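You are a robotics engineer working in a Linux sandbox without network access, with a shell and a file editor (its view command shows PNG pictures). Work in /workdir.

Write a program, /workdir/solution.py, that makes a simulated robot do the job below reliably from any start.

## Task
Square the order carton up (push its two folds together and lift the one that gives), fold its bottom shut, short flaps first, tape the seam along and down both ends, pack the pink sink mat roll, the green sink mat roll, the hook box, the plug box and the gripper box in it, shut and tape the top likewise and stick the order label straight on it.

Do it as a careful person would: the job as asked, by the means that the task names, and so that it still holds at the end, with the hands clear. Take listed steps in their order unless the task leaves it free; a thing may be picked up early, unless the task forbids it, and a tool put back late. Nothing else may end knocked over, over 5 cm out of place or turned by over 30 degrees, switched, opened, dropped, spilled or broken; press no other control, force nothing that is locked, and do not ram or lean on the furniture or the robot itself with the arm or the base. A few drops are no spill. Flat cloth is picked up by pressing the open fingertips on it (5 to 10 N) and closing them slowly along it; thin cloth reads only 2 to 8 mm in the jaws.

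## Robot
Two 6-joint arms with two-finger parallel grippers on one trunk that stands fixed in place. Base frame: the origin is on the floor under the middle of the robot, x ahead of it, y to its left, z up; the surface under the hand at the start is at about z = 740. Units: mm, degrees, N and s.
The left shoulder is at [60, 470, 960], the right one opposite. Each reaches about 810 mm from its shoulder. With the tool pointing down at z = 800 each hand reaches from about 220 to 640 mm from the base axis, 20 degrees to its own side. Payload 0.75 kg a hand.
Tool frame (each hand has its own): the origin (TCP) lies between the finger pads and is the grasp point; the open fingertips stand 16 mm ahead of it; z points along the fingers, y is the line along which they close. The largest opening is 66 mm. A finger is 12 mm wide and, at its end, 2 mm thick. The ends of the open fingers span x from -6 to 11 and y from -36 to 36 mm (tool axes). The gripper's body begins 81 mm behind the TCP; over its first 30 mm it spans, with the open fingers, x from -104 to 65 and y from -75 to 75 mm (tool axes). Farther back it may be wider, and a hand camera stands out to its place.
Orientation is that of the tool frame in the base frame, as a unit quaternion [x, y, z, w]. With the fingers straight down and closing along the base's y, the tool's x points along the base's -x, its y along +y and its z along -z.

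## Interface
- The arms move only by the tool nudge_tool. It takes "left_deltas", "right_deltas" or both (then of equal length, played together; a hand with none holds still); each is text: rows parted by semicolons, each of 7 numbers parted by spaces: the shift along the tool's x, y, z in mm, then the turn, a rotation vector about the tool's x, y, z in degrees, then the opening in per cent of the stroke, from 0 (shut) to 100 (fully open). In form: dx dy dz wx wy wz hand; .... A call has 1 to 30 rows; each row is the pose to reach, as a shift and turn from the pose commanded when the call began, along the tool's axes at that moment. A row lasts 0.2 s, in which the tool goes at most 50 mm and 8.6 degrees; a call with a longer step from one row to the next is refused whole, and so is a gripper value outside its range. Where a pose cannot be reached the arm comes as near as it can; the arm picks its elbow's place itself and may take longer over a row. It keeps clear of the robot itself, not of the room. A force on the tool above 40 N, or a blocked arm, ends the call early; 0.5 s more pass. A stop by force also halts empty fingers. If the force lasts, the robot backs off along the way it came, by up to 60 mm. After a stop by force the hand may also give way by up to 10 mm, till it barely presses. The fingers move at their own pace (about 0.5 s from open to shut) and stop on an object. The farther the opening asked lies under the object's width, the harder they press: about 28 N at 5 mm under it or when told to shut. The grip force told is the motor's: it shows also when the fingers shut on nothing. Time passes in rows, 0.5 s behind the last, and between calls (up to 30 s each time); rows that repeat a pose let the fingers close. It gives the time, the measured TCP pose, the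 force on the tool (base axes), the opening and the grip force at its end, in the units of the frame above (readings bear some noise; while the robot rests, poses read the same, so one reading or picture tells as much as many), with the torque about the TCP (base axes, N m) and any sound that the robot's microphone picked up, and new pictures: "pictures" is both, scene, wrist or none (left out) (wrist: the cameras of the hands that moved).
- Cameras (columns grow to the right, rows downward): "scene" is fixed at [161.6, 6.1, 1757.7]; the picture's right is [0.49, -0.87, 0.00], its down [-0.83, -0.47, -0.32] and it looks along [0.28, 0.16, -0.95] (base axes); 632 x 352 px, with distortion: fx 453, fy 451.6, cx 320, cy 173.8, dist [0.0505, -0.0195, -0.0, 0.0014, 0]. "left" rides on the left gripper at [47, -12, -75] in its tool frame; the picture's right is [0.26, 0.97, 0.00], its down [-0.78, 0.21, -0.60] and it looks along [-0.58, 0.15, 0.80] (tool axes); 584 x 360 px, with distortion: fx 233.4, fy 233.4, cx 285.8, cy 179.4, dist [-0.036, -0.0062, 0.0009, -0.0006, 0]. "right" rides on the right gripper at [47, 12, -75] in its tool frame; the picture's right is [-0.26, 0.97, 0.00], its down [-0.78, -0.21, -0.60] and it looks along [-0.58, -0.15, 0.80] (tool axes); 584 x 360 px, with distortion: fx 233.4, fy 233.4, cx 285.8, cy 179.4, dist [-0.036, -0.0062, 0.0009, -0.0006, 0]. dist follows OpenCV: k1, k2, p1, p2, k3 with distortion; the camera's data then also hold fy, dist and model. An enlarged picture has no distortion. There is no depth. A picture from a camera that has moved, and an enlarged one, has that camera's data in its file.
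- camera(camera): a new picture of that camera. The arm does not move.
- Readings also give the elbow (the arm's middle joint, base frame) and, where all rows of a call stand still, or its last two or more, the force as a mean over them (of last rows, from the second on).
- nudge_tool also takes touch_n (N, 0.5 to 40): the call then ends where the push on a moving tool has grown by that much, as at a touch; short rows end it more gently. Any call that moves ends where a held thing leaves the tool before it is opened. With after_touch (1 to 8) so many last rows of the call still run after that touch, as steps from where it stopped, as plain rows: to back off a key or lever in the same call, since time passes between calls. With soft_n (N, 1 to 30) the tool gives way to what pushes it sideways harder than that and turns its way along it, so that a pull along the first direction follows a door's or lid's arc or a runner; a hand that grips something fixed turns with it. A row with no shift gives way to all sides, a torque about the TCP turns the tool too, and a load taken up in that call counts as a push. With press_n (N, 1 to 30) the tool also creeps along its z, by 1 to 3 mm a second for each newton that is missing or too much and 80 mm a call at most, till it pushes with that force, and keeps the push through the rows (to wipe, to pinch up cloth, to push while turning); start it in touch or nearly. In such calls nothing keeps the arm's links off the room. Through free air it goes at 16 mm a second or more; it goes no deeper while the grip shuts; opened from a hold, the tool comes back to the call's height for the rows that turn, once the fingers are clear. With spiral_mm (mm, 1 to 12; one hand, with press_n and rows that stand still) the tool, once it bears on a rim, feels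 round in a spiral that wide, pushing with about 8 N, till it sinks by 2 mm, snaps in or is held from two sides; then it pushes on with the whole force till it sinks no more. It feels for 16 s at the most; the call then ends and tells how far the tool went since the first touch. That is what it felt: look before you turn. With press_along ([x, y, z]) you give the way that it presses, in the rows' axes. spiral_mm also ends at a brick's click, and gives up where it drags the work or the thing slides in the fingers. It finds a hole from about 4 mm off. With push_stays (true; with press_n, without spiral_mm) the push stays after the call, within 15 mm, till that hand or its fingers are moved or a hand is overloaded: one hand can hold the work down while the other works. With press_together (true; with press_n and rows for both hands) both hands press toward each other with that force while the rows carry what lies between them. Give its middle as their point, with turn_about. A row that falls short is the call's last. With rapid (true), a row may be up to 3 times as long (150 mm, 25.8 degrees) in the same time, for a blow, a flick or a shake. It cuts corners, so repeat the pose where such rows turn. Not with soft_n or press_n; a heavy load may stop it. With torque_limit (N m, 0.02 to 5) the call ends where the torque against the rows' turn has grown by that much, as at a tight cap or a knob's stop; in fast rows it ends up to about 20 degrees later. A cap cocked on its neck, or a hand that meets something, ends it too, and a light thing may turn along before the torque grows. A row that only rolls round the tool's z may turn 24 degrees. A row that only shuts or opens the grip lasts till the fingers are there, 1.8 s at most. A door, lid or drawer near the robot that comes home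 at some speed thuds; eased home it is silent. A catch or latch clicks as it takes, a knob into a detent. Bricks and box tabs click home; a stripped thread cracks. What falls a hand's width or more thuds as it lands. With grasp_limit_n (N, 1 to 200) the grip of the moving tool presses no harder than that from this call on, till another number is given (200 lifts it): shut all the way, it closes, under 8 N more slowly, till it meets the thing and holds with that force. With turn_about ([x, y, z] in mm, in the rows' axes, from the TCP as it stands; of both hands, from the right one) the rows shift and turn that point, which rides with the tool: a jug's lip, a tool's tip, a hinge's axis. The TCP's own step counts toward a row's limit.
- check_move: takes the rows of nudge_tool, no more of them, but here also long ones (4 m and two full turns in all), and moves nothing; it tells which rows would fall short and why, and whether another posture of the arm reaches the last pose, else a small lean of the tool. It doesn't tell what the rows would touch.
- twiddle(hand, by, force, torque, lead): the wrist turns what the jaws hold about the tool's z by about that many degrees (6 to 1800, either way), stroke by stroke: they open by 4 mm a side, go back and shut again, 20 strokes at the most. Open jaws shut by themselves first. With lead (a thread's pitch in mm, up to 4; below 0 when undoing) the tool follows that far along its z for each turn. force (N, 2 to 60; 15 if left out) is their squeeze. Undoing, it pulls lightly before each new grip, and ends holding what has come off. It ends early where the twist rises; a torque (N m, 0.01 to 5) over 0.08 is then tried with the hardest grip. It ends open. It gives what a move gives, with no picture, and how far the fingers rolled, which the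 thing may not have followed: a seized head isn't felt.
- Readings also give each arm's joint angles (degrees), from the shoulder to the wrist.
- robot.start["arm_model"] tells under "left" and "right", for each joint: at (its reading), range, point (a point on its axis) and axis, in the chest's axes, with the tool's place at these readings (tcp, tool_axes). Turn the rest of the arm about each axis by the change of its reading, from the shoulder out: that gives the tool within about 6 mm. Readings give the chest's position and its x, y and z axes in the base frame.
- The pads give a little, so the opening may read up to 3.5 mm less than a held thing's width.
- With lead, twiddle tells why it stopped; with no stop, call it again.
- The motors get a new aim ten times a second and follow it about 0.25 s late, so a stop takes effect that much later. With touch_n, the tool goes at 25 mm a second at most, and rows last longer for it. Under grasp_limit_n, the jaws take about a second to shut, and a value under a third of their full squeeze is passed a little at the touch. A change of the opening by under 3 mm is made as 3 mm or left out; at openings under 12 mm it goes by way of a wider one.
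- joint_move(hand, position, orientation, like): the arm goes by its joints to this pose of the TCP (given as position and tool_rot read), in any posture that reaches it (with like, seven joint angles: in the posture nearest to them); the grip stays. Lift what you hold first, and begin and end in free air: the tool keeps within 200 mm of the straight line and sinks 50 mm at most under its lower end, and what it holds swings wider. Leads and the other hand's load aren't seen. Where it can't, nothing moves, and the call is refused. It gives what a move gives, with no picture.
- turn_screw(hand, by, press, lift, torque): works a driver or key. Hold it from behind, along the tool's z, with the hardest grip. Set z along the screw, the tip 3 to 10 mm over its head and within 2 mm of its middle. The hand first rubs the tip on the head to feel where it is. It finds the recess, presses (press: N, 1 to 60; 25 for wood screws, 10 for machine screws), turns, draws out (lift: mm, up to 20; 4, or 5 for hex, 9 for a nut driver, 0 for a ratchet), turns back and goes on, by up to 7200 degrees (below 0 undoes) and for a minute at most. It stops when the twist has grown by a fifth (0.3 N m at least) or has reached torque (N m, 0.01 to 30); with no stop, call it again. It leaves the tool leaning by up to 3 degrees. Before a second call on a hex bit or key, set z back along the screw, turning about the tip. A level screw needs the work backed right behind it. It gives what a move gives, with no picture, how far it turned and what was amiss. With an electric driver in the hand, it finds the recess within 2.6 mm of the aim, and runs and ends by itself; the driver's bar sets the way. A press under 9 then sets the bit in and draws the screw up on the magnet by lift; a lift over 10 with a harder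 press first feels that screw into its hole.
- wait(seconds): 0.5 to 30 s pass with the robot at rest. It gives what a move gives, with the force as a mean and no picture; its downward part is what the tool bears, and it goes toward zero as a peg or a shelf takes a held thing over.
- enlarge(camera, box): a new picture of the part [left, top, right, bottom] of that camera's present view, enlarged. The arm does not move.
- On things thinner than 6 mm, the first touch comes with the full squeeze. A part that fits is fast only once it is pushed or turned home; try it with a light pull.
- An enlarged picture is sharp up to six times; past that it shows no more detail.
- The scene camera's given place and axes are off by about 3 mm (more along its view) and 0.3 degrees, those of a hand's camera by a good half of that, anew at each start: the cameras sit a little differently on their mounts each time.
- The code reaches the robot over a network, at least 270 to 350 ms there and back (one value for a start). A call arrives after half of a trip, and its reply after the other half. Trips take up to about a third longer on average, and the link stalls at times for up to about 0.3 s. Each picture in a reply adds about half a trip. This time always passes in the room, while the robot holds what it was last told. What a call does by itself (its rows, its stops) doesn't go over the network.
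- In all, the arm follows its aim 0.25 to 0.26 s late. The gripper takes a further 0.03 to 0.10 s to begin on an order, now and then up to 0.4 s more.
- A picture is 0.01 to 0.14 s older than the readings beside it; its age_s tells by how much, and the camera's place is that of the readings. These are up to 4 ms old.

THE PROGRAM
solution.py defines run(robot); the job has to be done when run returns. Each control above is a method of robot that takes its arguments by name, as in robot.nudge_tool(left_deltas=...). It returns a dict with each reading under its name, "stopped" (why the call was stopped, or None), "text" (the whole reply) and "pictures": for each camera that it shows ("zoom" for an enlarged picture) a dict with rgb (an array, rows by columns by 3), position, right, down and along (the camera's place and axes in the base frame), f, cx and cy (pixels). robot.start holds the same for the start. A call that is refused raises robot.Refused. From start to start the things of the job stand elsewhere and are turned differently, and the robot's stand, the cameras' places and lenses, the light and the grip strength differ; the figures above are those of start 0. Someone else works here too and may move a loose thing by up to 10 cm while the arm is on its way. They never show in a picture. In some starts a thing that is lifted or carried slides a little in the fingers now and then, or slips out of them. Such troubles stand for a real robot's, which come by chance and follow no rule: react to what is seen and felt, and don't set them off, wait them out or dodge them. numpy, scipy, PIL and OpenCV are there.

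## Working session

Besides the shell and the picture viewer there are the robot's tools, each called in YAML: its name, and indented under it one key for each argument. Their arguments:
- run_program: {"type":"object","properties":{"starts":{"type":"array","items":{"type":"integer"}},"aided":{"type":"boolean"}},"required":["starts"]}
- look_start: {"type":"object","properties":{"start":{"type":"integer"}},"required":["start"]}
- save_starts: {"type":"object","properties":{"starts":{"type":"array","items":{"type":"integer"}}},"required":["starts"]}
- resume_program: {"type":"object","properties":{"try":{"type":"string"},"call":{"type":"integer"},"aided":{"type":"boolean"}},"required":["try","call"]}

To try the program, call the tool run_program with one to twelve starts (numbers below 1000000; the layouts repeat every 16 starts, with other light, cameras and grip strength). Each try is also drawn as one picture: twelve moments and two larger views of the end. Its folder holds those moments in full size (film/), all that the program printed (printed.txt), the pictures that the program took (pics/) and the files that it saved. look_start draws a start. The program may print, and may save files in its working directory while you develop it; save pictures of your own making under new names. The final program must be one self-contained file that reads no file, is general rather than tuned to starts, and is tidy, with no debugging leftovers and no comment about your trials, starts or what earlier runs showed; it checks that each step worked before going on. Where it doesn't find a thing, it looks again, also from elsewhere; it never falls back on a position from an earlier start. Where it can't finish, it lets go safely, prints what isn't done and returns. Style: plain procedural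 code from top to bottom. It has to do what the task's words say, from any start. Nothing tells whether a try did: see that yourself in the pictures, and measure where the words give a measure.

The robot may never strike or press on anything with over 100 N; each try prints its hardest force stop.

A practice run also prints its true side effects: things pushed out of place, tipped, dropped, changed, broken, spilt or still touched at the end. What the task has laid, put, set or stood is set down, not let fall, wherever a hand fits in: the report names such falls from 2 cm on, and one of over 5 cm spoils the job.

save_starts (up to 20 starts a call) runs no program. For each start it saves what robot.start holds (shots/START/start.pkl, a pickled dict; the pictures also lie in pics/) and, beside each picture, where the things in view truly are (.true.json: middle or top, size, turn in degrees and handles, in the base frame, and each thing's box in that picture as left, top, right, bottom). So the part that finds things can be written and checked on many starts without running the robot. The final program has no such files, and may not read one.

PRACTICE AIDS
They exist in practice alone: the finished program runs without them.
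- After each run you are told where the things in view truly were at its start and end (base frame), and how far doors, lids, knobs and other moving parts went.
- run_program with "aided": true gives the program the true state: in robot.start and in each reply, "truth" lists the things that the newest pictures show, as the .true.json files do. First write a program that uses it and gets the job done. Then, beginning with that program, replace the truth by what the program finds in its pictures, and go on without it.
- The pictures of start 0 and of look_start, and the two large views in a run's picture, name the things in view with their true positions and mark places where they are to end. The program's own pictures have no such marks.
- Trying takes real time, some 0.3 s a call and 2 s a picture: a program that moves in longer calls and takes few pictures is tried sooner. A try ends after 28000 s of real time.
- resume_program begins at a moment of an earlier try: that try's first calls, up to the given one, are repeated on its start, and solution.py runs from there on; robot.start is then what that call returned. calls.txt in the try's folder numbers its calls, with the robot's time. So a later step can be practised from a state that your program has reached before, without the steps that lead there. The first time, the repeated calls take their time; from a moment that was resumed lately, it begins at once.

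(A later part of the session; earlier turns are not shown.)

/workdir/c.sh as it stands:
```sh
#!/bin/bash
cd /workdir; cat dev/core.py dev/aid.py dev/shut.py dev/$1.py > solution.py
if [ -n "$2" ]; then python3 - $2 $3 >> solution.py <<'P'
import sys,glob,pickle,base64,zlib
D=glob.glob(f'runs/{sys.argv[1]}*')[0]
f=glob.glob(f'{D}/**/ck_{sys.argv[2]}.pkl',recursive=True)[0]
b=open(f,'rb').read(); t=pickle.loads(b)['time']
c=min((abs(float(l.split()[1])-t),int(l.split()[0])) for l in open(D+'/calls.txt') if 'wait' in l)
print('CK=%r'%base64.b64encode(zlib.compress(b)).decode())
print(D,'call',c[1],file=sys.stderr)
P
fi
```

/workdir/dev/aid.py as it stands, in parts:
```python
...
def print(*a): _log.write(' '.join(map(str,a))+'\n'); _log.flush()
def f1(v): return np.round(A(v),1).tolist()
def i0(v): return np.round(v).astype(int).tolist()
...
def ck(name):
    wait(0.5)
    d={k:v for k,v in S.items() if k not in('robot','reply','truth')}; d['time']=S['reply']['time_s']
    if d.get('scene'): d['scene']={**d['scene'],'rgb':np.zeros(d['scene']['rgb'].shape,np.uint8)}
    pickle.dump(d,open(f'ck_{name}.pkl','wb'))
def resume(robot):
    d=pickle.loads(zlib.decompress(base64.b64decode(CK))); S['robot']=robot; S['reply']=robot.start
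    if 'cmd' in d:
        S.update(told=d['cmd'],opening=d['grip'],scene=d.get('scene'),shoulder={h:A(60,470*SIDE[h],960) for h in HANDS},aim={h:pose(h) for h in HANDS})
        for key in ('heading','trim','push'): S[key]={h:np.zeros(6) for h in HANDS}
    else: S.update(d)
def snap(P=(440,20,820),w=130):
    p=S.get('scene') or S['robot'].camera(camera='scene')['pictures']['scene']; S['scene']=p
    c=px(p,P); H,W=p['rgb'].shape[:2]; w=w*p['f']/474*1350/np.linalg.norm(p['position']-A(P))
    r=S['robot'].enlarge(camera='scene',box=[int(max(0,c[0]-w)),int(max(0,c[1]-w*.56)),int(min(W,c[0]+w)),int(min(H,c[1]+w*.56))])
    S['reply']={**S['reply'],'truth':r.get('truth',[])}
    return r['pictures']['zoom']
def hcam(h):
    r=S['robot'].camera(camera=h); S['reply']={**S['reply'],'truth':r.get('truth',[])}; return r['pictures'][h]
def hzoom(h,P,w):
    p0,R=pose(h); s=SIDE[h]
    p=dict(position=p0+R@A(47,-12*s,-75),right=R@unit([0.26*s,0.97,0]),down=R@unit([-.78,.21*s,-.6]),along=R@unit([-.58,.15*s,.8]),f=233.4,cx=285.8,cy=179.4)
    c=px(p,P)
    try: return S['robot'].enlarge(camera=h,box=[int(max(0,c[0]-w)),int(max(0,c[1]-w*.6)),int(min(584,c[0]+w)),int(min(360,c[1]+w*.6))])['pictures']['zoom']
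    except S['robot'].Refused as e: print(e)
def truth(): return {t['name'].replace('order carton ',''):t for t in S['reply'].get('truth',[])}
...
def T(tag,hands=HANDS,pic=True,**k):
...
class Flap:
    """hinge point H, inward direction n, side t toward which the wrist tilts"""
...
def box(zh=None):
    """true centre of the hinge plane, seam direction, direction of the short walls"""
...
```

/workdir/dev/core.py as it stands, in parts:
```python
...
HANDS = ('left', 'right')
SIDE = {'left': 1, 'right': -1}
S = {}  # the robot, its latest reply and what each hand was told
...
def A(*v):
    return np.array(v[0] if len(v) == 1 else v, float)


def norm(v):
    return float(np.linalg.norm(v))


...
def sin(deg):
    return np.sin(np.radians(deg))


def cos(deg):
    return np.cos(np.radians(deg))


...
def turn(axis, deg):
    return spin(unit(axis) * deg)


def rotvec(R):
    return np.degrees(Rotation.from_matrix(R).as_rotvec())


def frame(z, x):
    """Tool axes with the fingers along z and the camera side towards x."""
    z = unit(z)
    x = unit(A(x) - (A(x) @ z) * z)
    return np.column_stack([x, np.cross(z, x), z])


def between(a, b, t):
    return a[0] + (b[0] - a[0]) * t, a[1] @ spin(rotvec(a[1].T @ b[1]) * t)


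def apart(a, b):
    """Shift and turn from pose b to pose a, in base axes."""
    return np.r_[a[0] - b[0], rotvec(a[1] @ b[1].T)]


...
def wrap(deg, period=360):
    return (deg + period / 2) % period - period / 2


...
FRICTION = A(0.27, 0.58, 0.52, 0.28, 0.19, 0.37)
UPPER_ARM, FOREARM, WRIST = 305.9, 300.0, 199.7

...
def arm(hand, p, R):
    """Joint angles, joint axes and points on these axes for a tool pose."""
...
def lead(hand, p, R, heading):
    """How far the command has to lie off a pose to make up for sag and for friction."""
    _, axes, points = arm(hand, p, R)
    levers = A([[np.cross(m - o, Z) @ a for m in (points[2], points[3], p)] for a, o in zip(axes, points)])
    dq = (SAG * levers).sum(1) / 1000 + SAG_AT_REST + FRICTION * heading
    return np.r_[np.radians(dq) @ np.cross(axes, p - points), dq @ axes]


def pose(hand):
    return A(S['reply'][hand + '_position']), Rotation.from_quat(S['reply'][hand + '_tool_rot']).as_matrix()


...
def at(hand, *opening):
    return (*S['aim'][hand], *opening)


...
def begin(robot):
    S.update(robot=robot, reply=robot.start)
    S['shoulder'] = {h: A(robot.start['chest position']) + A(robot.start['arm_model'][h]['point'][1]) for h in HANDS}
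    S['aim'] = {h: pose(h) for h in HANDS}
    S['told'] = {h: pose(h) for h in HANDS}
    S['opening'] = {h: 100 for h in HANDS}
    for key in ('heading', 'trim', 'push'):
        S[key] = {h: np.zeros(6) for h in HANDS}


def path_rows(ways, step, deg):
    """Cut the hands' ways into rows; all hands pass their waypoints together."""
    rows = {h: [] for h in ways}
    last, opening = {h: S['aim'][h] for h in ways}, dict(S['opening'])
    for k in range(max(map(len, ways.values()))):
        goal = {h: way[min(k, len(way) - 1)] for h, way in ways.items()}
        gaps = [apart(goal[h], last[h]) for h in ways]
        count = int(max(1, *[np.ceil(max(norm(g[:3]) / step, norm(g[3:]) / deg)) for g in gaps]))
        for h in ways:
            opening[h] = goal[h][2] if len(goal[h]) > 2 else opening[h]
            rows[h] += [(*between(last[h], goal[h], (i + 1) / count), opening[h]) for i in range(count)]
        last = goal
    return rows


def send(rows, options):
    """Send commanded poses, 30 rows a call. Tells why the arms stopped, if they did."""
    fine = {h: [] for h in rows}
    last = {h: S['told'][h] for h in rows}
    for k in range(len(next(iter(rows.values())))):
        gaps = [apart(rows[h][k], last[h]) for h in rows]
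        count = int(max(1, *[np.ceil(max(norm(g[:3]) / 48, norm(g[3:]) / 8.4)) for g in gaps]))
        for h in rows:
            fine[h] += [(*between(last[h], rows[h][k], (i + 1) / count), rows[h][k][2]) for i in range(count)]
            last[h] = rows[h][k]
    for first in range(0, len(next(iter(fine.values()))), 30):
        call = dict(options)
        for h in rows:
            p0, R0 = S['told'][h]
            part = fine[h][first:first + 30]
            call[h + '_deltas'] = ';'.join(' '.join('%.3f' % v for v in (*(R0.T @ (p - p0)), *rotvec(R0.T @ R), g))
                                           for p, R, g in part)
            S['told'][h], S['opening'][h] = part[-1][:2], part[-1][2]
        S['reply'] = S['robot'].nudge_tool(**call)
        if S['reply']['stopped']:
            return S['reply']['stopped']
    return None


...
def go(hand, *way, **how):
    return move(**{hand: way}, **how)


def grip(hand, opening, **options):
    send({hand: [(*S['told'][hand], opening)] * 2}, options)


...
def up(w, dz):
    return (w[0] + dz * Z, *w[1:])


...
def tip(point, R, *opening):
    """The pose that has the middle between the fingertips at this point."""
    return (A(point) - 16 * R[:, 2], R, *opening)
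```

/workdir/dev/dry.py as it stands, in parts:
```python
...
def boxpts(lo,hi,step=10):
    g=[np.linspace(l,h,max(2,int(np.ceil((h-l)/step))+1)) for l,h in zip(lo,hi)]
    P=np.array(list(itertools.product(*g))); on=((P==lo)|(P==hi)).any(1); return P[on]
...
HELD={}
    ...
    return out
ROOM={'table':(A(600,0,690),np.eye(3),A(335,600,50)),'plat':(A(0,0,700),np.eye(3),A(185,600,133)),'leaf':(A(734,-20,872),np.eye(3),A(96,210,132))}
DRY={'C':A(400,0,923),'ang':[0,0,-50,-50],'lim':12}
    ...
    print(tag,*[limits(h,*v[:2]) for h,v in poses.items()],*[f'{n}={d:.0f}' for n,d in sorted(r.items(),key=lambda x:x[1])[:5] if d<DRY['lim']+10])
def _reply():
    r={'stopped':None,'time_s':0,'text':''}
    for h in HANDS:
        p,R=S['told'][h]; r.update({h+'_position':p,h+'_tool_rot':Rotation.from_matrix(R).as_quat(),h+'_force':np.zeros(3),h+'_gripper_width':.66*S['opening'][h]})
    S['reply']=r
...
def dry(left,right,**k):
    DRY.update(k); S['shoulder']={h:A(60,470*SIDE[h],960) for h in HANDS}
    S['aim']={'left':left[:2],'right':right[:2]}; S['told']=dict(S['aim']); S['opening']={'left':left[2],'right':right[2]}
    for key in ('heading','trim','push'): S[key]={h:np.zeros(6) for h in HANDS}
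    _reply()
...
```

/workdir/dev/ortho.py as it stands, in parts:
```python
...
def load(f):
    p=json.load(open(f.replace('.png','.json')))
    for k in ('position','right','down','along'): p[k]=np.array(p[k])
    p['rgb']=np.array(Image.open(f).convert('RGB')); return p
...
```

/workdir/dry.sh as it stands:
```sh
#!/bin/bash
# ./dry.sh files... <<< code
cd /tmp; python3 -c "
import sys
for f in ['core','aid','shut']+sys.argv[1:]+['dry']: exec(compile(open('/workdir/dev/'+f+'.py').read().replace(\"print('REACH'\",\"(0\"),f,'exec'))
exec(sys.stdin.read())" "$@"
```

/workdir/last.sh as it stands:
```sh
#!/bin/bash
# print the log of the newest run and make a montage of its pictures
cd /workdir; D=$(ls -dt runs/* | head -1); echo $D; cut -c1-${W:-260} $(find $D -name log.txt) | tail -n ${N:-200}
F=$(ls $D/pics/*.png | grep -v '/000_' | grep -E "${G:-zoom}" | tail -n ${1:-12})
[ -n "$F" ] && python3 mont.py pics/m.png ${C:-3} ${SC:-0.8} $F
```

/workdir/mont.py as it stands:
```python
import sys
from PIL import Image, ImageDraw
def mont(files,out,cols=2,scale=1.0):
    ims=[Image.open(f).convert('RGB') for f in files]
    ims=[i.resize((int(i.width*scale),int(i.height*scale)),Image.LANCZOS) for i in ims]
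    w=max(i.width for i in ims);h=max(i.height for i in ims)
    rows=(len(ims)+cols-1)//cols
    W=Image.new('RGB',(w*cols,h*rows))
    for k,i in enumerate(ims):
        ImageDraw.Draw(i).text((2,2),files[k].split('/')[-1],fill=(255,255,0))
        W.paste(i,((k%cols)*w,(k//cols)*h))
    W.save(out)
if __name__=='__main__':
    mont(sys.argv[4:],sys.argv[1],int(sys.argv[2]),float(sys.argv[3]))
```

View /workdir/pics/m.png

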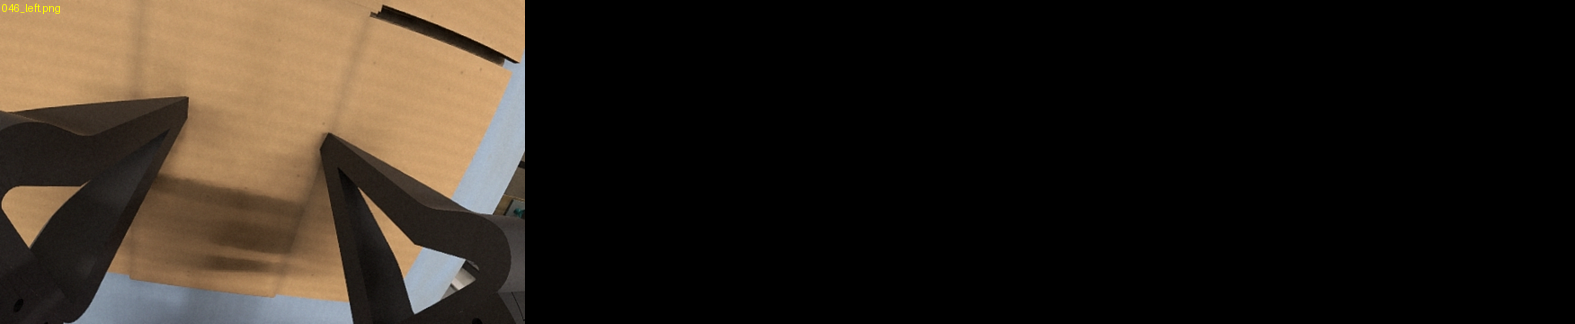

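```bash
cd /workdir && cat dev/f1.py | head -40; cat dev/fit2.py | head -50; ls runs/032_start0
```

```text
def run(robot):
    init(robot); rng=np.random.default_rng(int(abs(robot.start['left_position'][0])*10)); D=[]
    def rec(): D.append(dict(cmd=dict(S['cmd']),**{k:v for k,v in S['last'].items() if k not in('pictures','text','truth')}))
    def sample(h,c=None):
        s=1 if h=='left' else -1
        while True:
            if c is None:
                p=A(rng.uniform(280,520),s*rng.uniform(150,420),rng.uniform(930,1100))
                R=frame([rng.uniform(-.3,.9),-s*rng.uniform(0,1.5),-1],-X)@turn(Z,rng.uniform(-70,70))
            else:
                k=rng.choice([5,15,40]); p=c[0]+rng.normal(0,k,3); R=Rot.from_rotvec(rng.normal(0,rad(k/5),3)).as_matrix()@c[1]
            q=ik(h,p,R)
            if q is not None and margin(q)>8 and q[4]>25 and 300<reach(h,p,R)<575 and s*p[1]>140 and p[2]>920: return p,R
    for h in HANDS: jumpq(h,*sample(h))
    for i in range(25):
        c={h:sample(h) for h in HANDS}
        move(**{h:[c[h]] for h in HANDS}); rec(); D[-1]['big']=True
        for j in range(4):
            move(**{h:[sample(h,c[h])] for h in HANDS}); rec()
    pickle.dump((robot.start['arm_model'],D),open('data.pkl','wb'))
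exec(open('/workdir/dev/model.py').read())
import pickle,glob
np.set_printoptions(precision=2,suppress=True,linewidth=200)
def arm(h,p,R):
    sh=A(60,470 if h=='left' else -470,960); w=A(p)-199.7*R[:,2]; v=w-sh
    az=np.arctan2(v[1],v[0]); r=np.hypot(v[0],v[1]); d=min(np.linalg.norm(v),605)
    up=np.arctan2(r,v[2])-np.arccos((305.9**2+d*d-300**2)/(2*305.9*d))
    el=sh+305.9*A(np.cos(az)*np.sin(up),np.sin(az)*np.sin(up),np.cos(up))
    fo=unit(w-el); side=A(-np.sin(az),np.cos(az),0); F=np.column_stack([np.cross(side,fo),side,fo])
    a,b,c=Rot.from_matrix(F.T@R).as_euler('ZYZ')
    q=np.degrees([az,up,np.arctan2(fo@np.cross(side,Z),fo[2])-up,a,b,c])
    axes=A(Z,side,side,fo,F@A(-np.sin(a),np.cos(a),0),R[:,2]); pts=A(sh,sh,el,w,w,w)
    return q,axes,pts
def jac(p,axes,pts): return np.vstack([np.cross(axes,p-pts).T*np.pi/180,axes.T])
seqs=[]
for f in sorted(glob.glob('/workdir/runs/032*/data.pkl')):
    m,D=pickle.load(open(f,'rb'))
    for h in HANDS:
        rows=[]; qp=None; s=np.zeros(6); prev=None
        for d in D:
            mp=A(d[h+'_position']); mR=Rot.from_quat(d[h+'_tool_rot']).as_matrix(); cp,cR=d['cmd'][h]
            q,ax,pt=arm(h,mp,mR); J=jac(mp,ax,pt)
            dq=np.linalg.solve(J,np.r_[cp-mp,rotvec(cR@mR.T)])
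            P=[pt[2],pt[4],mp,mp+100*mR[:,0]]
            g=np.array([[np.cross(Q-pt[j],Z)@ax[j]/1000 for Q in P] for j in range(6)])
            sure=np.zeros(6,bool)
            if prev is not None:
                q0=arm(h,*between(prev,(mp,mR),.85))[0]; mv=(q-q0+180)%360-180; tot=(q-qp+180)%360-180
                s=np.sign(mv); sure=(np.abs(tot)>.7)&(np.sign(tot)==s)&(np.abs(mv)>.07)
            rows.append((dq,g,s,sure,J,bool(d['stopped']))); qp=q; prev=(mp,mR)
        seqs.append([np.array(v) for v in zip(*rows)])
coef=[]
for j in range(6):
    cols=[[],[0,1,2,3],[1,2,3],[2,3],[2,3],[3]][j]; Ms=[];ys=[]; per=[]
    for dq,g,s,sure,J,st in seqs:
        M=np.column_stack([g[:,j,cols],s[:,j]]); ok=sure[1:,j]&sure[:-1,j]&~st[1:]
        Ms.append(np.diff(M,axis=0)[ok]); ys.append(np.diff(dq[:,j])[ok]); per.append(np.linalg.lstsq(Ms[-1],ys[-1],rcond=None)[0][-1])
    M=np.vstack(Ms); y=np.concatenate(ys); c=np.linalg.lstsq(M,y,rcond=None)[0]; coef.append((cols,c))
    print(j,c,'sd %.2f'%(y-M@c).std(),len(y),A(per))
for dq,g,s,sure,J,st in seqs:
    pred=np.column_stack([np.column_stack([g[:,j,coef[j][0]],s[:,j]])@coef[j][1] for j in range(6)])
    e=np.einsum('nij,nj->ni',J[1:,:3],np.diff(dq-pred,axis=0)*sure[1:]*sure[:-1]); e0=np.einsum('nij,nj->ni',J[1:,:3],np.diff(dq,axis=0))
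    print('model',e.std(0),'none',e0.std(0),'bias first',(dq-pred)[1:10].mean(0),'last',(dq-pred)[-10:].mean(0))
calls.txt
data.pkl
film
film.png
log.txt
pics
printed.txt
solution.py
```

```bash
cd /workdir && cat > dev/fit3.py <<'E'
exec(open('/workdir/dev/core.py').read())
import pickle,glob
np.set_printoptions(precision=2,suppress=True,linewidth=200)
S['shoulder']={h:A(60,470*SIDE[h],960) for h in HANDS}
for f in sorted(glob.glob('/workdir/runs/032*/data.pkl')):
    m,D=pickle.load(open(f,'rb'))
    for h in HANDS:
        Q=[];Tq=[];G=[]
        for d in D:
            if d['stopped']: continue
            mp=A(d[h+'_position']); mR=Rotation.from_quat(d[h+'_tool_rot']).as_matrix(); cp,cR=d['cmd'][h]
            q,ax,pt=arm(h,mp,mR); J=np.vstack([np.cross(ax,mp-pt).T*np.pi/180,ax.T])
            Q.append(np.linalg.solve(J,np.r_[cp-mp,rotvec(cR@mR.T)]))
            Tq.append(np.cross(ax,mp-pt)@A(d[h+'_force'])/1000+ax@A(d[h+'_wrist_torque']))
            G.append([[np.cross(Qq-pt[j],Z)@ax[j]/1000 for Qq in (pt[2],pt[4],mp)] for j in range(6)])
        Q,Tq,G=map(np.array,(Q,Tq,G)); out=[];sd=[];gg=[]
        for j in range(6):
            M=np.column_stack([Tq[:,j],G[:,j],np.ones(len(Q))]); c=np.linalg.lstsq(M,Q[:,j],rcond=1e-6)[0]; out.append(c[0]); sd.append((Q[:,j]-M@c).std()); gg.append(c[1:])
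        print(f[-22:-9],h,A(out),'sd',A(sd),'tau sd',Tq.std(0))
    print(A(gg))
E
python3 dev/fit3.py
```

```text
ns/032_start0 left [-0.09 -0.19 -0.4   0.24  0.08 -6.35] sd [0.32 0.57 0.34 0.36 0.31 0.38] tau sd [0.55 0.49 1.36 0.26 0.84 0.06]
ns/032_start0 right [-0.18 -0.42 -0.41  0.52  0.13 -6.75] sd [0.38 0.58 0.3  0.36 0.27 0.41] tau sd [0.48 0.49 1.3  0.23 0.82 0.05]
[[ 0.    0.    0.    0.07]
 [ 0.97 -1.27  1.41 -0.6 ]
 [-0.    0.92 -0.01 -0.26]
 [-0.    0.    3.12 -0.1 ]
 [ 0.67 -0.    2.1  -0.07]
 [-0.32  0.    0.    0.06]]
s/032_start15 left [-0.16 -0.35 -0.39  0.11  0.11 -5.06] sd [0.26 0.51 0.25 0.32 0.26 0.32] tau sd [0.5  0.47 1.22 0.23 0.76 0.04]
s/032_start15 right [-0.21 -0.21 -0.4   0.4   0.14 -5.87] sd [0.34 0.54 0.24 0.33 0.23 0.33] tau sd [0.49 0.52 1.28 0.23 0.79 0.05]
[[ 0.    0.    0.    0.09]
 [ 3.31 -3.38  1.51 -1.15]
 [-0.    2.37  0.46  0.32]
 [-0.    0.    3.57 -0.11]
 [ 1.36  0.    2.76 -0.25]
 [-0.15  0.    0.    0.1 ]]
ns/032_start3 left [-0.05 -0.57 -0.4   0.18  0.06 -5.08] sd [0.47 0.56 0.26 0.55 0.41 0.53] tau sd [0.49 0.4  1.2  0.22 0.78 0.06]
ns/032_start3 right [-0.25 -0.21 -0.3   0.4   0.09 -5.93] sd [0.33 0.59 0.54 0.48 0.39 0.4 ] tau sd [0.48 0.48 1.3  0.17 0.84 0.05]
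[[ 0.    0.    0.   -0.16]
 [-7.79  9.03  1.    2.9 ]
 [ 0.   -4.95  2.17 -0.11]
 [-0.    0.   -1.24 -0.15]
 [-2.33  0.   -0.13  0.27]
 [-0.64  0.   -0.   -0.12]]
```

```bash
cd /workdir && python3 - <<'E'
s=open('dev/core.py').read()
s=s.replace("""UPPER_ARM, FOREARM""","""YIELD = A(1.1, 0.24, 0.33, 0.75, 1.5, 5.0)  # degrees per N m
UPPER_ARM, FOREARM""",1)
s=s.replace("""FRICTION * heading
    return""","""FRICTION * heading
    for push, point in S['loads'][hand].values():
        dq -= YIELD * (np.cross(p + R @ point - points, push) * axes).sum(1) / 1000
    return""")
s=s.replace("for sag and for friction.","for sag, friction and the loads expected.")
s=s.replace("""    S['opening'] = {h: 100 for h in HANDS}
""","""    S['opening'] = {h: 100 for h in HANDS}
    S['loads'] = {h: {} for h in HANDS}
""")
open('dev/core.py','w').write(s)
s=open('dev/aid.py').read()
s=s.replace("    else: S.update(d)\n","    else: S.update(d)\n    S.setdefault('loads',{h:{} for h in HANDS})\n")
open('dev/aid.py','w').write(s)
s=open('dev/dry.py').read()
s=s.replace("    _reply()\ndef T(","    S['loads']={h:{} for h in HANDS}; _reply()\ndef T(")
s+='''
def GL(*a,**k): pass
def gunparts():
    th=np.radians(np.arange(0,360,15)); P=[]
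    for w in (-25,0,25):
        P+=[(-105+54*np.cos(a),60+54*np.sin(a),w) for a in th]
    roll=A(P); handle=boxpts((-290,22,-20),(-170,44,20)); plate=A([(u,v,-29) for u in range(-180,0,10) for v in (0,20,40)])
    f=lambda P:(P-A(-188,33,-4))*[-1,1,-1]
    return dict(roll=f(roll),handle=f(handle),plate=f(plate))
'''
open('dev/dry.py','w').write(s)
E
sed -i 's#dev/shut.py dev/$1.py#dev/shut.py dev/gun.py dev/$1.py#' c.sh; sed -i "s#\['core','aid','shut'\]#['core','aid','shut','gun']#" dry.sh
cat > dev/gun.py <<'E'
FLIP=np.diag([-1.,1,-1]); GRIP=A(-188,33,-4); ROLLER=-FLIP@GRIP
def gunpose(P,G): return A(P)+G@GRIP,G@FLIP
def upright(lean,e=X): t=np.cross(Z,e); return turn(t,-lean)@np.column_stack([-Z,e,-t])
def GL(tag,zoom=True,side=True):
    if side:
        p,R=pose('right'); hzoom('right',p+R@ROLLER,70); hcam('right') if side==2 else None
    p,R=pose('right'); snap(p+R@ROLLER+40*Z,110) if zoom else None
    T(tag,pic=False); g=truth().get('red tape gun'); s='    roller(read) '+str(i0(p+R@ROLLER))+' rot '+str(f1(rotvec(S['aim']['right'][1].T@R)))+' Tq '+str(S['reply']['right_wrist_torque'])
    if g: s+=f" handle {f1(R.T@(A(g['handles'][0])-p))} centre {f1(R.T@(A(g['centre'])-p))}"
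    print(s,[ (k,v.get('centre')) for k,v in truth().items() if 'tape' in k and 'gun' not in k])
def take_gun(roller=A(603.5,-396,769),yaw=5):
    G0=turn(Z,yaw); w=gunpose(roller,G0)
    go('right',(A(300,-330,1000),frame(A(.5,.3,-1),-X),80),up(w,120),up(w,45))
    go('right',w,step=10,fix=1); grip('right',0)
    p=pose('right')[0]; roller=p-G0@GRIP
    for a in (8,20,35,50,62):
        G=turn(turn(Z,yaw+25)@X,a)@G0; c=A(roller[0]-a*.5,roller[1],740+12*sin(a)+29*cos(a))
        S['loads']['right']['weight']=(-4.5*Z*min(1,.6+a/150),A(-68,12,-4)*min(1,a/62))
        go('right',gunpose(c,G),step=10,deg=4,give=0)
    G=turn(turn(Z,yaw+25)@X,80)@G0
    go('right',gunpose(c+A(-30,0,80),G),gunpose([520,-330,870],upright(0)),step=20,deg=5)
def roll(C,e,path,press,step=8,give=0):
    """path: (x, z, lean, direction of the surface normal in degrees from +x towards +z)"""
    for x,z,lean,n in path:
        S['loads']['right']['press']=(press*(cos(n)*e+sin(n)*Z),ROLLER)
        go('right',gunpose(C+x*e+z*Z,upright(lean,e)),step=step,deg=4,give=give)
E
cat > dev/e23.py <<'E'
def run(robot):
    resume(robot)
    go('right',(A(255,-300,1050),at('right')[1]))
    take_gun(); GL('up'); 
    C,e,t=box(); C=C+6*Z; print(C,e)
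    go('right',gunpose(C+165*e-150*t-40*Z,upright(5,e)),gunpose(C+160*e-50*Z,upright(5,e)),step=20,fix=2); GL('pre',side=2); ck('i')
    roll(C,e,[(136,-50,5,0)],0); GL('touch')
    roll(C,e,[(136,-50,5,0)],5); GL('press')
    roll(C,e,[(136,-25,5,0)],5); GL('mid')
    roll(C,e,[(136,0,5,0)],5); GL('edge')
    roll(C,e,[(124+12*cos(n),12*sin(n),5,n) for n in (30,60,90)],6); GL('over')
    roll(C,e,[(100,12,0,90)],8); GL('top',side=2); ck('j')
E
./dry.sh e23 <<'E'
C=A(391,-26,923)
S['robot']=None
dry(tip(C+A(19,0,6),frame(sin(30)*X-cos(30)*Z,-X),100),(A(255,-195,1019),Flap(C,Y,-X,102,60,-1).R(66),25),C=C,lim=20,ang=[90,90,90,90])
HELD['right']=gunparts()
def resume(r): pass
run(None)
E
./c.sh e23 039 h
```

```text
run:3 r:357[67,101,119]
take_gun:13 r:385[75,98,178]!!
take_gun:14 r:367[0,43,9] r.plate-table=0 r.roll-table=4 r.f-table=9 r.handle-table=9
take_gun:14 r:365[0,37,9] r.plate-table=0 r.roll-table=4 r.f-table=9 r.handle-table=9
take_gun:19 r:370[11,43,5] r.plate-table=1 r.roll-table=7 r.handle-table=14 r.f-table=14
take_gun:19 r:382[22,55,16] r.plate-table=3 r.roll-table=15
take_gun:19 r:404[31,70,25] r.plate-table=6
take_gun:19 r:429[36,85,31] r.plate-table=10
take_gun:19 r:451[40,97,33] r.plate-table=12
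take_gun:21 r:506[88,120,67]
[391. -26. 929.] [1. 0. 0.]
run:6 r:575[94,94,77] r.roll-leaf=-19
roll:26 r:568[96,64,75] r.roll-leaf=-9 r.plate-farW=9 r.plate-farF=10 r.plate-leftF=11
roll:26 r:554[96,64,71] r.roll-leaf=7 r.plate-farW=9 r.plate-farF=10 r.plate-leftF=11
roll:26 r:560[96,63,75] r.roll-leaf=7 r.plate-farW=9 r.plate-farF=11 r.plate-leftF=12
roll:26 r:566[94,63,80] r.roll-leaf=10 r.plate-farW=11 r.plate-farF=13 r.plate-leftF=13
roll:26 r:567[92,63,81]
roll:26 r:564[92,63,80]
roll:26 r:560[93,62,79]
roll:26 r:556[94,62,82]runs/039_start15 call 150
```

```bash
cd /workdir && python3 - <<'E'
s=open('dev/core.py').read()
a=s.index('def path_rows'); b=s.index('def send')
s=s[:a]+'''def curve(hand, a, b):
    """The way from pose a to pose b; the wrist rolls the long way round where its stop is in the way."""
    rolls = np.unwrap([arm(hand, *between(a, b, t))[0][5] for t in np.linspace(0, 1, 9)], period=360)
    extra = wrap(rolls[-1]) - rolls[-1]
    return lambda t: (between(a, b, t)[0], between(a, b, t)[1] @ turn(Z, extra * t))


def path_rows(ways, step, deg):
    """Cut the hands' ways into rows; all hands pass their waypoints together."""
    rows = {h: [] for h in ways}
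    last, opening = {h: S['aim'][h] for h in ways}, dict(S['opening'])
    for k in range(max(map(len, ways.values()))):
        goal = {h: way[min(k, len(way) - 1)] for h, way in ways.items()}
        curves = {h: curve(h, last[h], goal[h]) for h in ways}
        gaps = [10 * apart(c(0.1), c(0)) for c in curves.values()]
        count = int(max(1, *[np.ceil(max(norm(g[:3]) / step, norm(g[3:]) / deg) - 1e-6) for g in gaps]))
        for h in ways:
            opening[h] = goal[h][2] if len(goal[h]) > 2 else opening[h]
            rows[h] += [(*curves[h]((i + 1) / count), opening[h]) for i in range(count)]
        last = goal
    return rows


'''+s[b:]
open('dev/core.py','w').write(s)
s=open('dev/dry.py').read()
s=s.replace("'leaf':(A(734,-20,872),np.eye(3),A(96,210,132))","'leaf':(A(734,-20,872),turn(Y,36),A(3,210,165))")
open('dev/dry.py','w').write(s)
E
./dry.sh e23 <<'E' | head -12
C=A(391,-26,923)
S['robot']=None
dry(tip(C+A(19,0,6),frame(sin(30)*X-cos(30)*Z,-X),100),(A(255,-195,1019),Flap(C,Y,-X,102,60,-1).R(66),25),C=C,lim=20,ang=[90,90,90,90])
def resume(r): pass
run(None)
E
./c.sh e23 039 h
```

```text
run:3 r:357[67,101,119]
take_gun:13 r:385[75,100,112]
take_gun:14 r:367[0,43,9] r.f-table=9
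take_gun:14 r:365[0,37,9] r.f-table=9
take_gun:19 r:370[11,43,3] r.f-table=17
take_gun:19 r:382[22,55,16]
take_gun:19 r:404[31,70,25]
take_gun:19 r:429[36,85,31]
take_gun:19 r:451[40,97,33]
take_gun:21 r:506[88,120,67]
[391. -26. 929.] [1. 0. 0.]
run:6 r:575[94,94,77]runs/039_start15 call 150
```

resume_program:
  try: "039_start15"
  call: 150
  aided: true

```text
start 15: the program ran to its end; ended at 328 s after 43 calls; force stops 0; side effects: order carton back bottom is still touched; order carton front bottom is still touched; order gun is still touched; picture: runs/040_start15/film.png
truly, at the start (base frame, mm): sink mat roll middle [410.0, 310.0, 760.0], turned 0.0 degrees; order carton inside top [395.0, 120.0, 828.0], turned -90.0 degrees; sink mat roll middle [410.0, 385.0, 760.0], turned 0.0 degrees; hook box middle [345.0, -230.0, 757.0], turned 0.0 degrees; plug box middle [440.0, -230.0, 757.0], turned 0.0 degrees; gripper box middle [530.0, -230.0, 755.0], turned 0.0 degrees; order label middle [620.0, 330.0, 815.0], turned -90.0 degrees; order carton left bottom flap middle [350.0, 155.0, 749.0], turned to 0.0 degrees (shut 90.0, open 0.0); order carton back bottom flap middle [346.0, -50.0, 752.0], turned to 0.0 degrees (shut 90.0, open 0.0); order carton left wall middle [440.0, 155.0, 749.0], turned to 2.0 degrees (shut 90.0, open 0.0); order carton front bottom flap middle [346.0, 120.0, 742.0], turned to 0.0 degrees (shut 90.0, open 0.0); order carton back wall middle [440.0, -50.0, 752.0], turned to 178.0 degrees (shut 90.0, open 0.0); order carton left top flap middle [530.0, 155.0, 749.0], turned to 0.0 degrees (shut 90.0, open 0.0); order carton back top flap middle [534.0, -50.0, 752.0], turned to 0.0 degrees (shut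 90.0, open 0.0); order carton front top flap middle [534.0, 120.0, 742.0], turned to 0.0 degrees (shut 90.0, open 0.0); label feeder middle [646.0, 330.0, 777.0], turned -90.0 degrees
truly, at the end (base frame, mm): order carton middle [390.0, 61.0, 876.0], turned -178.0 degrees; sink mat roll middle [413.0, 302.0, 760.0], turned 0.0 degrees; sink mat roll middle [410.0, 385.0, 760.0], turned 0.0 degrees; hook box middle [345.0, -230.0, 757.0], turned 0.0 degrees; plug box middle [440.0, -230.0, 757.0], turned 0.0 degrees; gripper box middle [530.0, -230.0, 755.0], turned 0.0 degrees; order label middle [620.0, 330.0, 815.0], turned -90.0 degrees; order carton front bottom flap middle [391.0, 18.0, 927.0], turned to 89.5 degrees (shut 90.0, open 0.0); order carton back bottom flap middle [390.0, -69.0, 927.0], turned to 90.2 degrees (shut 90.0, open 0.0); order carton left bottom flap middle [469.0, -22.0, 923.0], turned to 89.9 degrees (shut 90.0, open 0.0); red tape gun middle [560.0, -25.0, 1053.0], turned 24.0 degrees; order carton right bottom flap middle [312.0, -29.0, 923.0], turned to 89.9 degrees (shut 90.0, open 0.0); order carton back wall middle [392.0, -112.0, 876.0], turned to 91.5 degrees (shut 90.0, open 0.0); order carton left wall middle [513.0, -21.0, 876.0], turned to 88.5 degrees (shut 90.0, open 0.0); order carton right wall middle [269.0, -30.0, 876.0], turned to 88.5 degrees (shut 90.0, open 0.0); order carton front top flap middle [390.0, 57.0, 783.0], turned to 5.8 degrees (shut 90.0, open 0.0)
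truly, parts that move: order carton left bottom flap turns from 90 (shut) to 0 (open) degrees: 0 at the start, 0 to 105.3 on the way, 89.9 at the end; order carton back bottom flap turns from 90 (shut) to 0 (open) degrees: 0 at the start, -50.8 to 90.3 on the way, 90.2 at the end; order carton left wall turns from 90 (shut) to 0 (open) degrees: 2 at the start, 2 to 91.7 on the way, 88.5 at the end; order carton front bottom flap turns from 90 (shut) to 0 (open) degrees: 0 at the start, -51.7 to 90.3 on the way, 89.5 at the end; order carton back wall turns from 90 (shut) to 0 (open) degrees: 178 at the start, 88.3 to 178 on the way, 91.5 at the end; order carton left top flap turns from 90 (shut) to 0 (open) degrees: 0 at the start, 0 to 0 on the way, 0 at the end; order carton back top flap turns from 90 (shut) to 0 (open) degrees: 0 at the start, 0 to 1.5 on the way, 1.5 at the end; order carton front top flap turns from 90 (shut) to 0 (open) degrees: 0 at the start, 0 to 5.8 on the way, 5.8 at the end
```

```bash
cd /workdir && G='zoom|right' C=4 SC=0.75 ./last.sh 20
```

```text
runs/040_start15
up t=300 |l p[402,-17,943] m[-3,1,0] u[-4,6,-27] F[1,-4,11] w66 |r p[556,-324,1055] m[2,2,-3] u[0,0,0] F[1,0,-7] w22 || BB=90 FB=90 LB=90 RB=90 sh=88 l[513,-22,876] r[269,-30,876] in[393,-25,921],-178
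    roller(read) [524, -329, 867] rot [0.4, 0.1, -0.5] Tq [-0.03, 0.0, 0.07] handle [45.2, 0.9, -5.5] centre [-48.0, 17.1, 0.3] []
[391. -26. 929.] [0.99939083 0.0348995  0.        ]
pre t=308 |l p[402,-17,943] m[-3,1,0] u[-4,6,-27] F[1,-2,11] w66 |r p[568,-17,1064] m[1,-1,-6] u[0,0,0] F[7,4,-4] w22 || BB=90 FB=90 LB=90 RB=90 sh=88 l[513,-21,876] r[269,-30,876] in[393,-25,921],-178
    roller(read) [551, -22, 874] rot [-0.4, -0.3, 0.3] Tq [0.02, 0.15, 0.06] handle [42.4, 1.8, -5.5] centre [-51.2, 17.4, 0.4] []
touch t=312 |l p[402,-17,943] m[-3,1,0] u[-4,6,-27] F[0,-2,10] w66 |r p[545,-16,1064] m[2,1,-5] u[0,0,0] F[12,6,-5] w22 || BB=90 FB=90 LB=90 RB=90 sh=88 l[513,-21,876] r[269,-30,876] in[393,-25,921],-178
    roller(read) [528, -21, 874] rot [-0.1, -0.3, 0.0] Tq [-0.05, -0.16, 0.01] handle [43.3, 0.8, -6.3] centre [-50.5, 16.9, -0.7] []
press t=314 |l p[402,-17,943] m[-3,1,0] u[-4,6,-27] F[0,-2,11] w66 |r p[538,-12,1065] m[-5,4,-5] u[0,0,0] F[14,4,-6] w23 || BB=90 FB=90 LB=90 RB=90 sh=88 l[513,-21,876] r[269,-30,876] in[393,-25,921],-178
    roller(read) [512, -17, 876] rot [0.8, 0.2, 3.2] Tq [-0.18, -0.94, -0.16] handle [42.6, -4.4, -5.2] centre [-49.3, 21.0, 0.2] []
mid t=316 |l p[402,-17,943] m[-3,1,0] u[-4,6,-27] F[1,-2,10] w66 |r p[537,-11,1087] m[-6,6,-7] u[0,0,0] F[6,0,-8] w23 || BB=90 FB=90 LB=90 RB=90 sh=88 l[513,-21,876] r[269,-30,876] in[393,-25,921],-178
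    roller(read) [508, -17, 899] rot [1.3, -0.0, 3.9] Tq [0.09, -0.64, -0.1] handle [41.8, -2.8, -5.0] centre [-48.7, 22.8, -0.4] []
edge t=319 |l p[402,-17,943] m[-3,1,0] u[-4,6,-27] F[1,-2,11] w66 |r p[537,-10,1112] m[-6,6,-7] u[0,0,0] F[6,1,-8] w23 || BB=90 FB=90 LB=90 RB=90 sh=88 l[513,-21,876] r[269,-30,876] in[393,-25,921],-178
    roller(read) [508, -16, 924] rot [1.5, -0.0, 3.9] Tq [0.09, -0.66, -0.01] handle [44.0, -2.8, -5.6] centre [-47.5, 22.8, -1.1] []
over t=323 |l p[402,-16,943] m[-3,1,0] u[-4,6,-27] F[1,-1,10] w66 |r p[537,-18,1108] m[6,-1,-23] u[0,0,0] F[12,7,-4] w22 || BB=90 FB=90 LB=90 RB=90 sh=88 l[513,-21,876] r[269,-30,876] in[393,-25,921],-178
    roller(read) [518, -27, 919] rot [-0.3, -1.6, 0.8] Tq [-0.07, -0.05, 0.08] handle [40.7, -1.0, -7.3] centre [-51.9, 20.4, 0.4] []
top t=325 |l p[402,-17,943] m[-3,1,0] u[-4,6,-27] F[0,-2,10] w66 |r p[537,-24,1104] m[13,-6,-26] u[0,0,0] F[15,5,-5] w23 || BB=90 FB=90 LB=90 RB=90 sh=88 l[513,-21,876] r[269,-30,876] in[393,-25,921],-178
    roller(read) [509, -35, 915] rot [-1.7, -2.3, -1.4] Tq [-0.14, -0.95, 0.06] handle [39.3, -3.7, -7.9] centre [-51.1, 22.0, 0.6] []
```

View /workdir/pics/m.png

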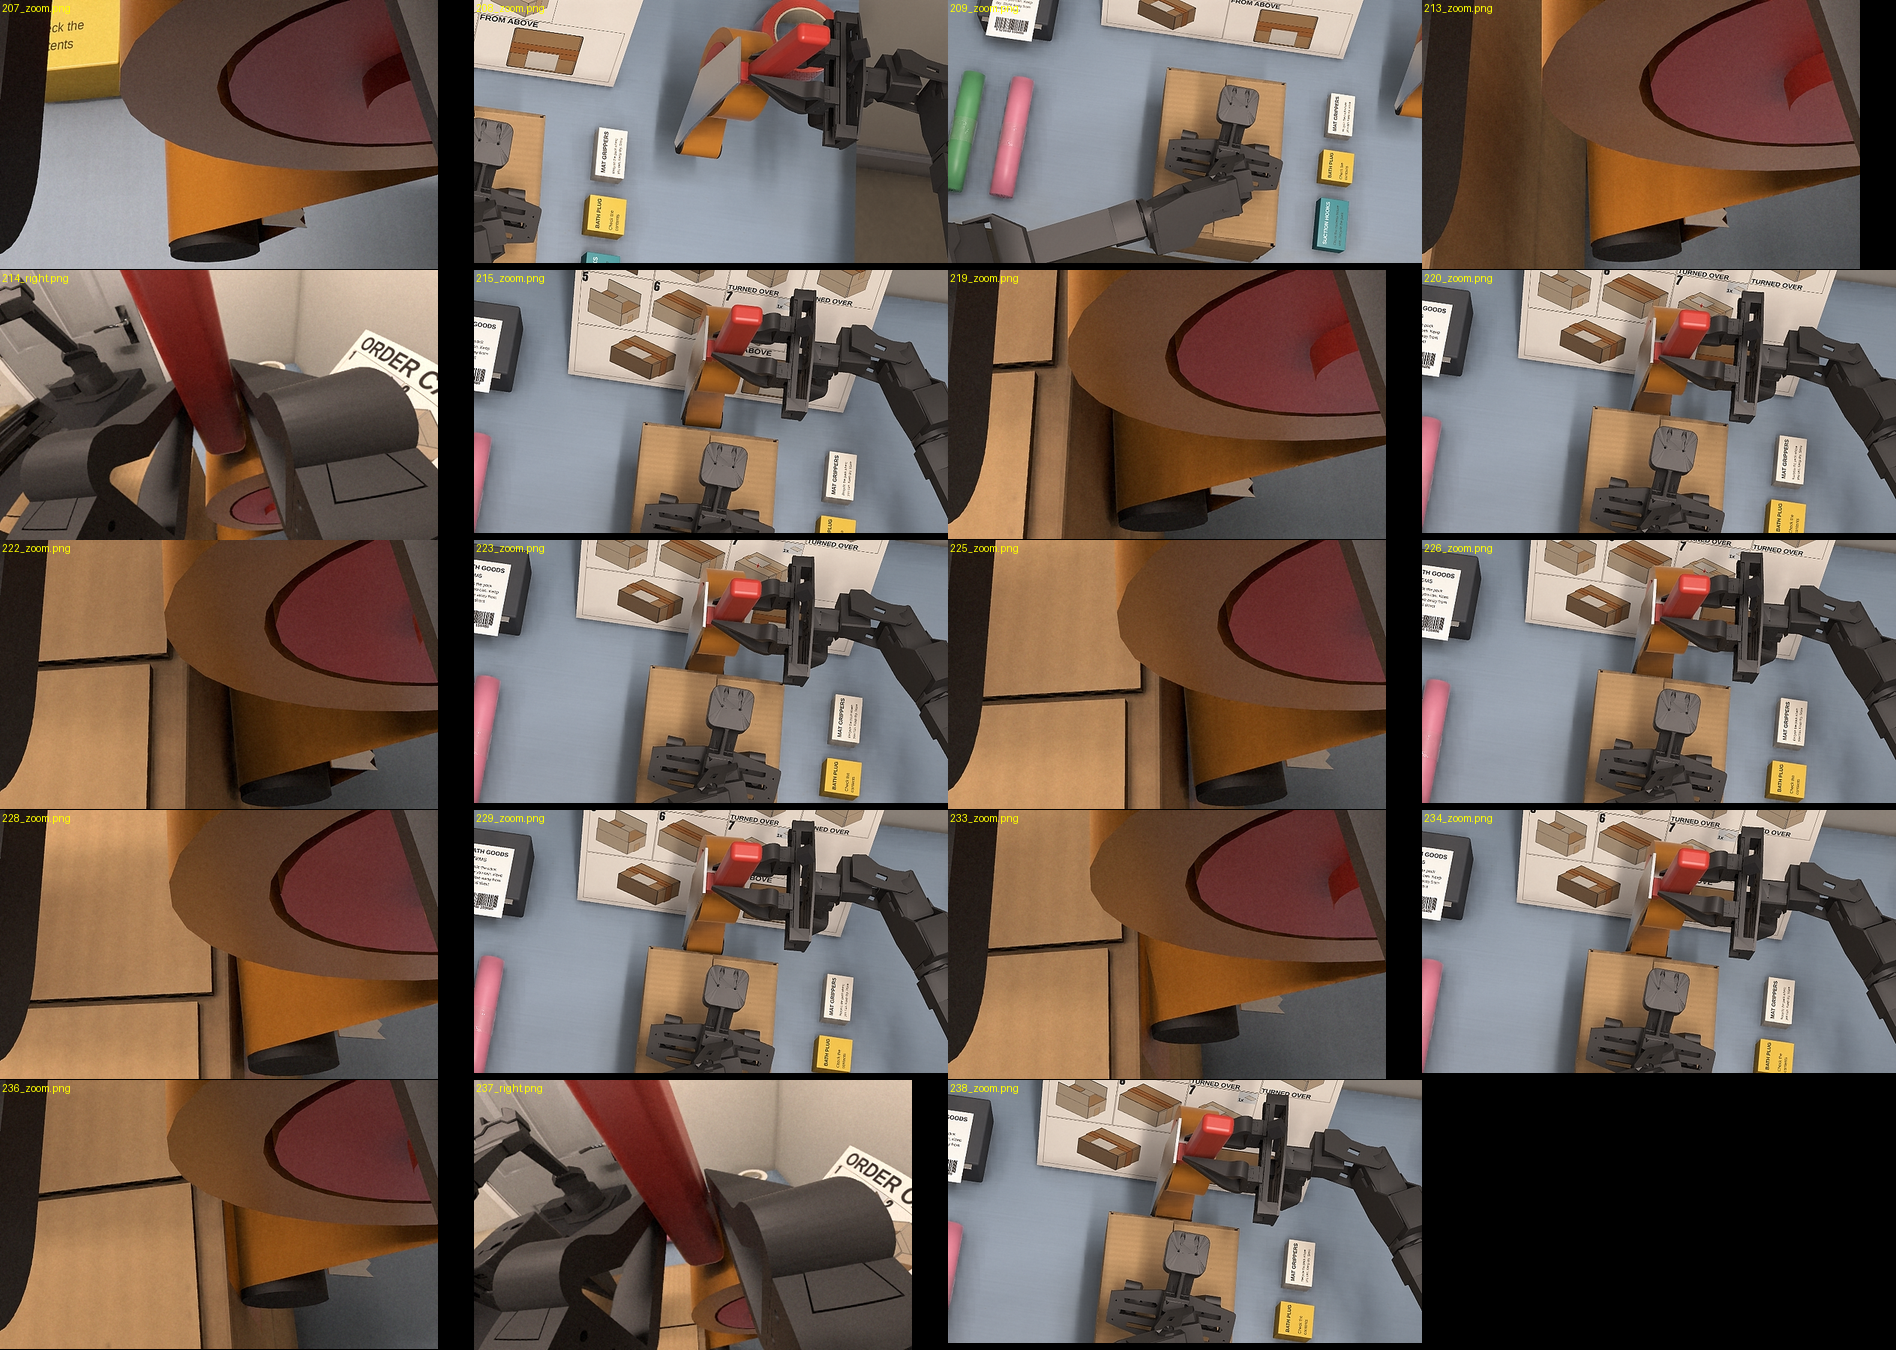

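```bash
cd /workdir
python3 - <<'E'
s=open('/workdir/dev/gun.py').read()
s=s[:s.index('def roll(')]+'''def roll(C,e,path,step=8,give=0):
    """path: x, z, lean, force on the roller along e, along z"""
    for x,z,lean,fx,fz in path:
        S['loads']['right']['press']=(fx*e+fz*Z,ROLLER)
        go('right',gunpose(C+x*e+z*Z,upright(lean,e)),step=step,deg=4,give=give)
'''
s=s.replace("hzoom('right',p+R@ROLLER,70)","hzoom('right',p+R@ROLLER,90)")
open('/workdir/dev/gun.py','w').write(s)
E
cat > dev/e24.py <<'E'
def run(robot):
    resume(robot)
    C,e,t=box(); C=C+6*Z
    roll(C,e,[(136,-45,5,0,0),(136,-45,5,3,0),(136,-10,5,3,-4)]); GL('mid',zoom=False)
    roll(C,e,[(136,28,5,1,-4)]); GL('edge',zoom=False)
    roll(C,e,[(112,24,0,3,-2)]); GL('over',zoom=False)
    roll(C,e,[(108,12,0,3,6),(85,12,0,4,8)]); GL('top'); ck('j')
    go('left',up(at('left'),15),step=5,give=0); T('lift1')
    go('left',up(at('left'),50),step=10); T('lift2')
    RL=turn(e,-35)@frame(-Z,t)
    go('left',tip(C-50*e+70*t+50*Z,RL,100))
    S['loads']['left']['press']=(12*Z,A(0,0,16))
    go('left',tip(C-50*e+68*t,RL,100),step=10,give=0); T('hold',pic=False)
    roll(C,e,[(20,12,5,4,8)]); GL('x20')
    roll(C,e,[(-50,12,20,4,8)]); GL('x-50',zoom=False)
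    roll(C,e,[(-120,12,45,4,8)]); GL('x-120'); ck('k')
E
./dry.sh e24 <<'E' | grep -E '=|!!'
C=A(391,-26,923)
S['robot']=None
dry(tip(C+A(19,0,6),frame(sin(30)*X-cos(30)*Z,-X),100),(*gunpose(C+A(160,0,-44),upright(5)),0),C=C,lim=20,ang=[90,90,90,90])
HELD['right']=gunparts()
def resume(r): pass
run(None)
E
./c.sh e24 040 i
```

```text
roll:26 r:570[96,64,75] r.plate-farW=9 r.plate-farF=11 r.plate-leftF=12
roll:26 r:555[96,63,72] r.plate-farW=9 r.plate-farF=11 r.plate-leftF=12
roll:26 r:564[96,63,78] r.plate-farW=9 r.plate-farF=11 r.plate-leftF=12
roll:26 r:575[93,63,85] r.plate-leftF=16 r.plate-farF=17 r.plate-farW=18
run:9 l:594[27,87,66]!!
roll:26 r:469[113,57,62] l.d405-r.plate=7 l.d405-r.roll=11
roll:26 r:384[144,50,34] l.d405-r.plate=7 l.d405-r.roll=11 r.plate-leftF=16runs/040_start15 call 171
```

```bash
cd /workdir && sed -i "s/go('left',up(at('left'),50),step=10); T('lift2')/go('left',shifted(at('left'),A(-10,30,30,0,0,0)),step=10); T('lift2')/; s/RL=turn(e,-35)@frame(-Z,t)/RL=turn(e,-50)@frame(-Z,t)/" dev/e24.py && cat dev/e24.py && ./dry.sh e24 <<'E' | grep -E '=|!!'
C=A(391,-26,923)
S['robot']=None
dry(tip(C+A(19,0,6),frame(sin(30)*X-cos(30)*Z,-X),100),(*gunpose(C+A(160,0,-44),upright(5)),0),C=C,lim=20,ang=[90,90,90,90])
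HELD['right']=gunparts()
def resume(r): pass
run(None)
E
./c.sh e24 040 i
```

```text
def run(robot):
    resume(robot)
    C,e,t=box(); C=C+6*Z
    roll(C,e,[(136,-45,5,0,0),(136,-45,5,3,0),(136,-10,5,3,-4)]); GL('mid',zoom=False)
    roll(C,e,[(136,28,5,1,-4)]); GL('edge',zoom=False)
    roll(C,e,[(112,24,0,3,-2)]); GL('over',zoom=False)
    roll(C,e,[(108,12,0,3,6),(85,12,0,4,8)]); GL('top'); ck('j')
    go('left',up(at('left'),15),step=5,give=0); T('lift1')
    go('left',shifted(at('left'),A(-10,30,30,0,0,0)),step=10); T('lift2')
    RL=turn(e,-50)@frame(-Z,t)
    go('left',tip(C-50*e+70*t+50*Z,RL,100))
    S['loads']['left']['press']=(12*Z,A(0,0,16))
    go('left',tip(C-50*e+68*t,RL,100),step=10,give=0); T('hold',pic=False)
    roll(C,e,[(20,12,5,4,8)]); GL('x20')
    roll(C,e,[(-50,12,20,4,8)]); GL('x-50',zoom=False)
    roll(C,e,[(-120,12,45,4,8)]); GL('x-120'); ck('k')
roll:26 r:570[96,64,75] r.plate-farW=9 r.plate-farF=11 r.plate-leftF=12
roll:26 r:555[96,63,72] r.plate-farW=9 r.plate-farF=11 r.plate-leftF=12
roll:26 r:564[96,63,78] r.plate-farW=9 r.plate-farF=11 r.plate-leftF=12
roll:26 r:575[93,63,85] r.plate-leftF=16 r.plate-farF=17 r.plate-farW=18
roll:26 r:384[144,50,34] r.plate-leftF=16runs/040_start15 call 171
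```

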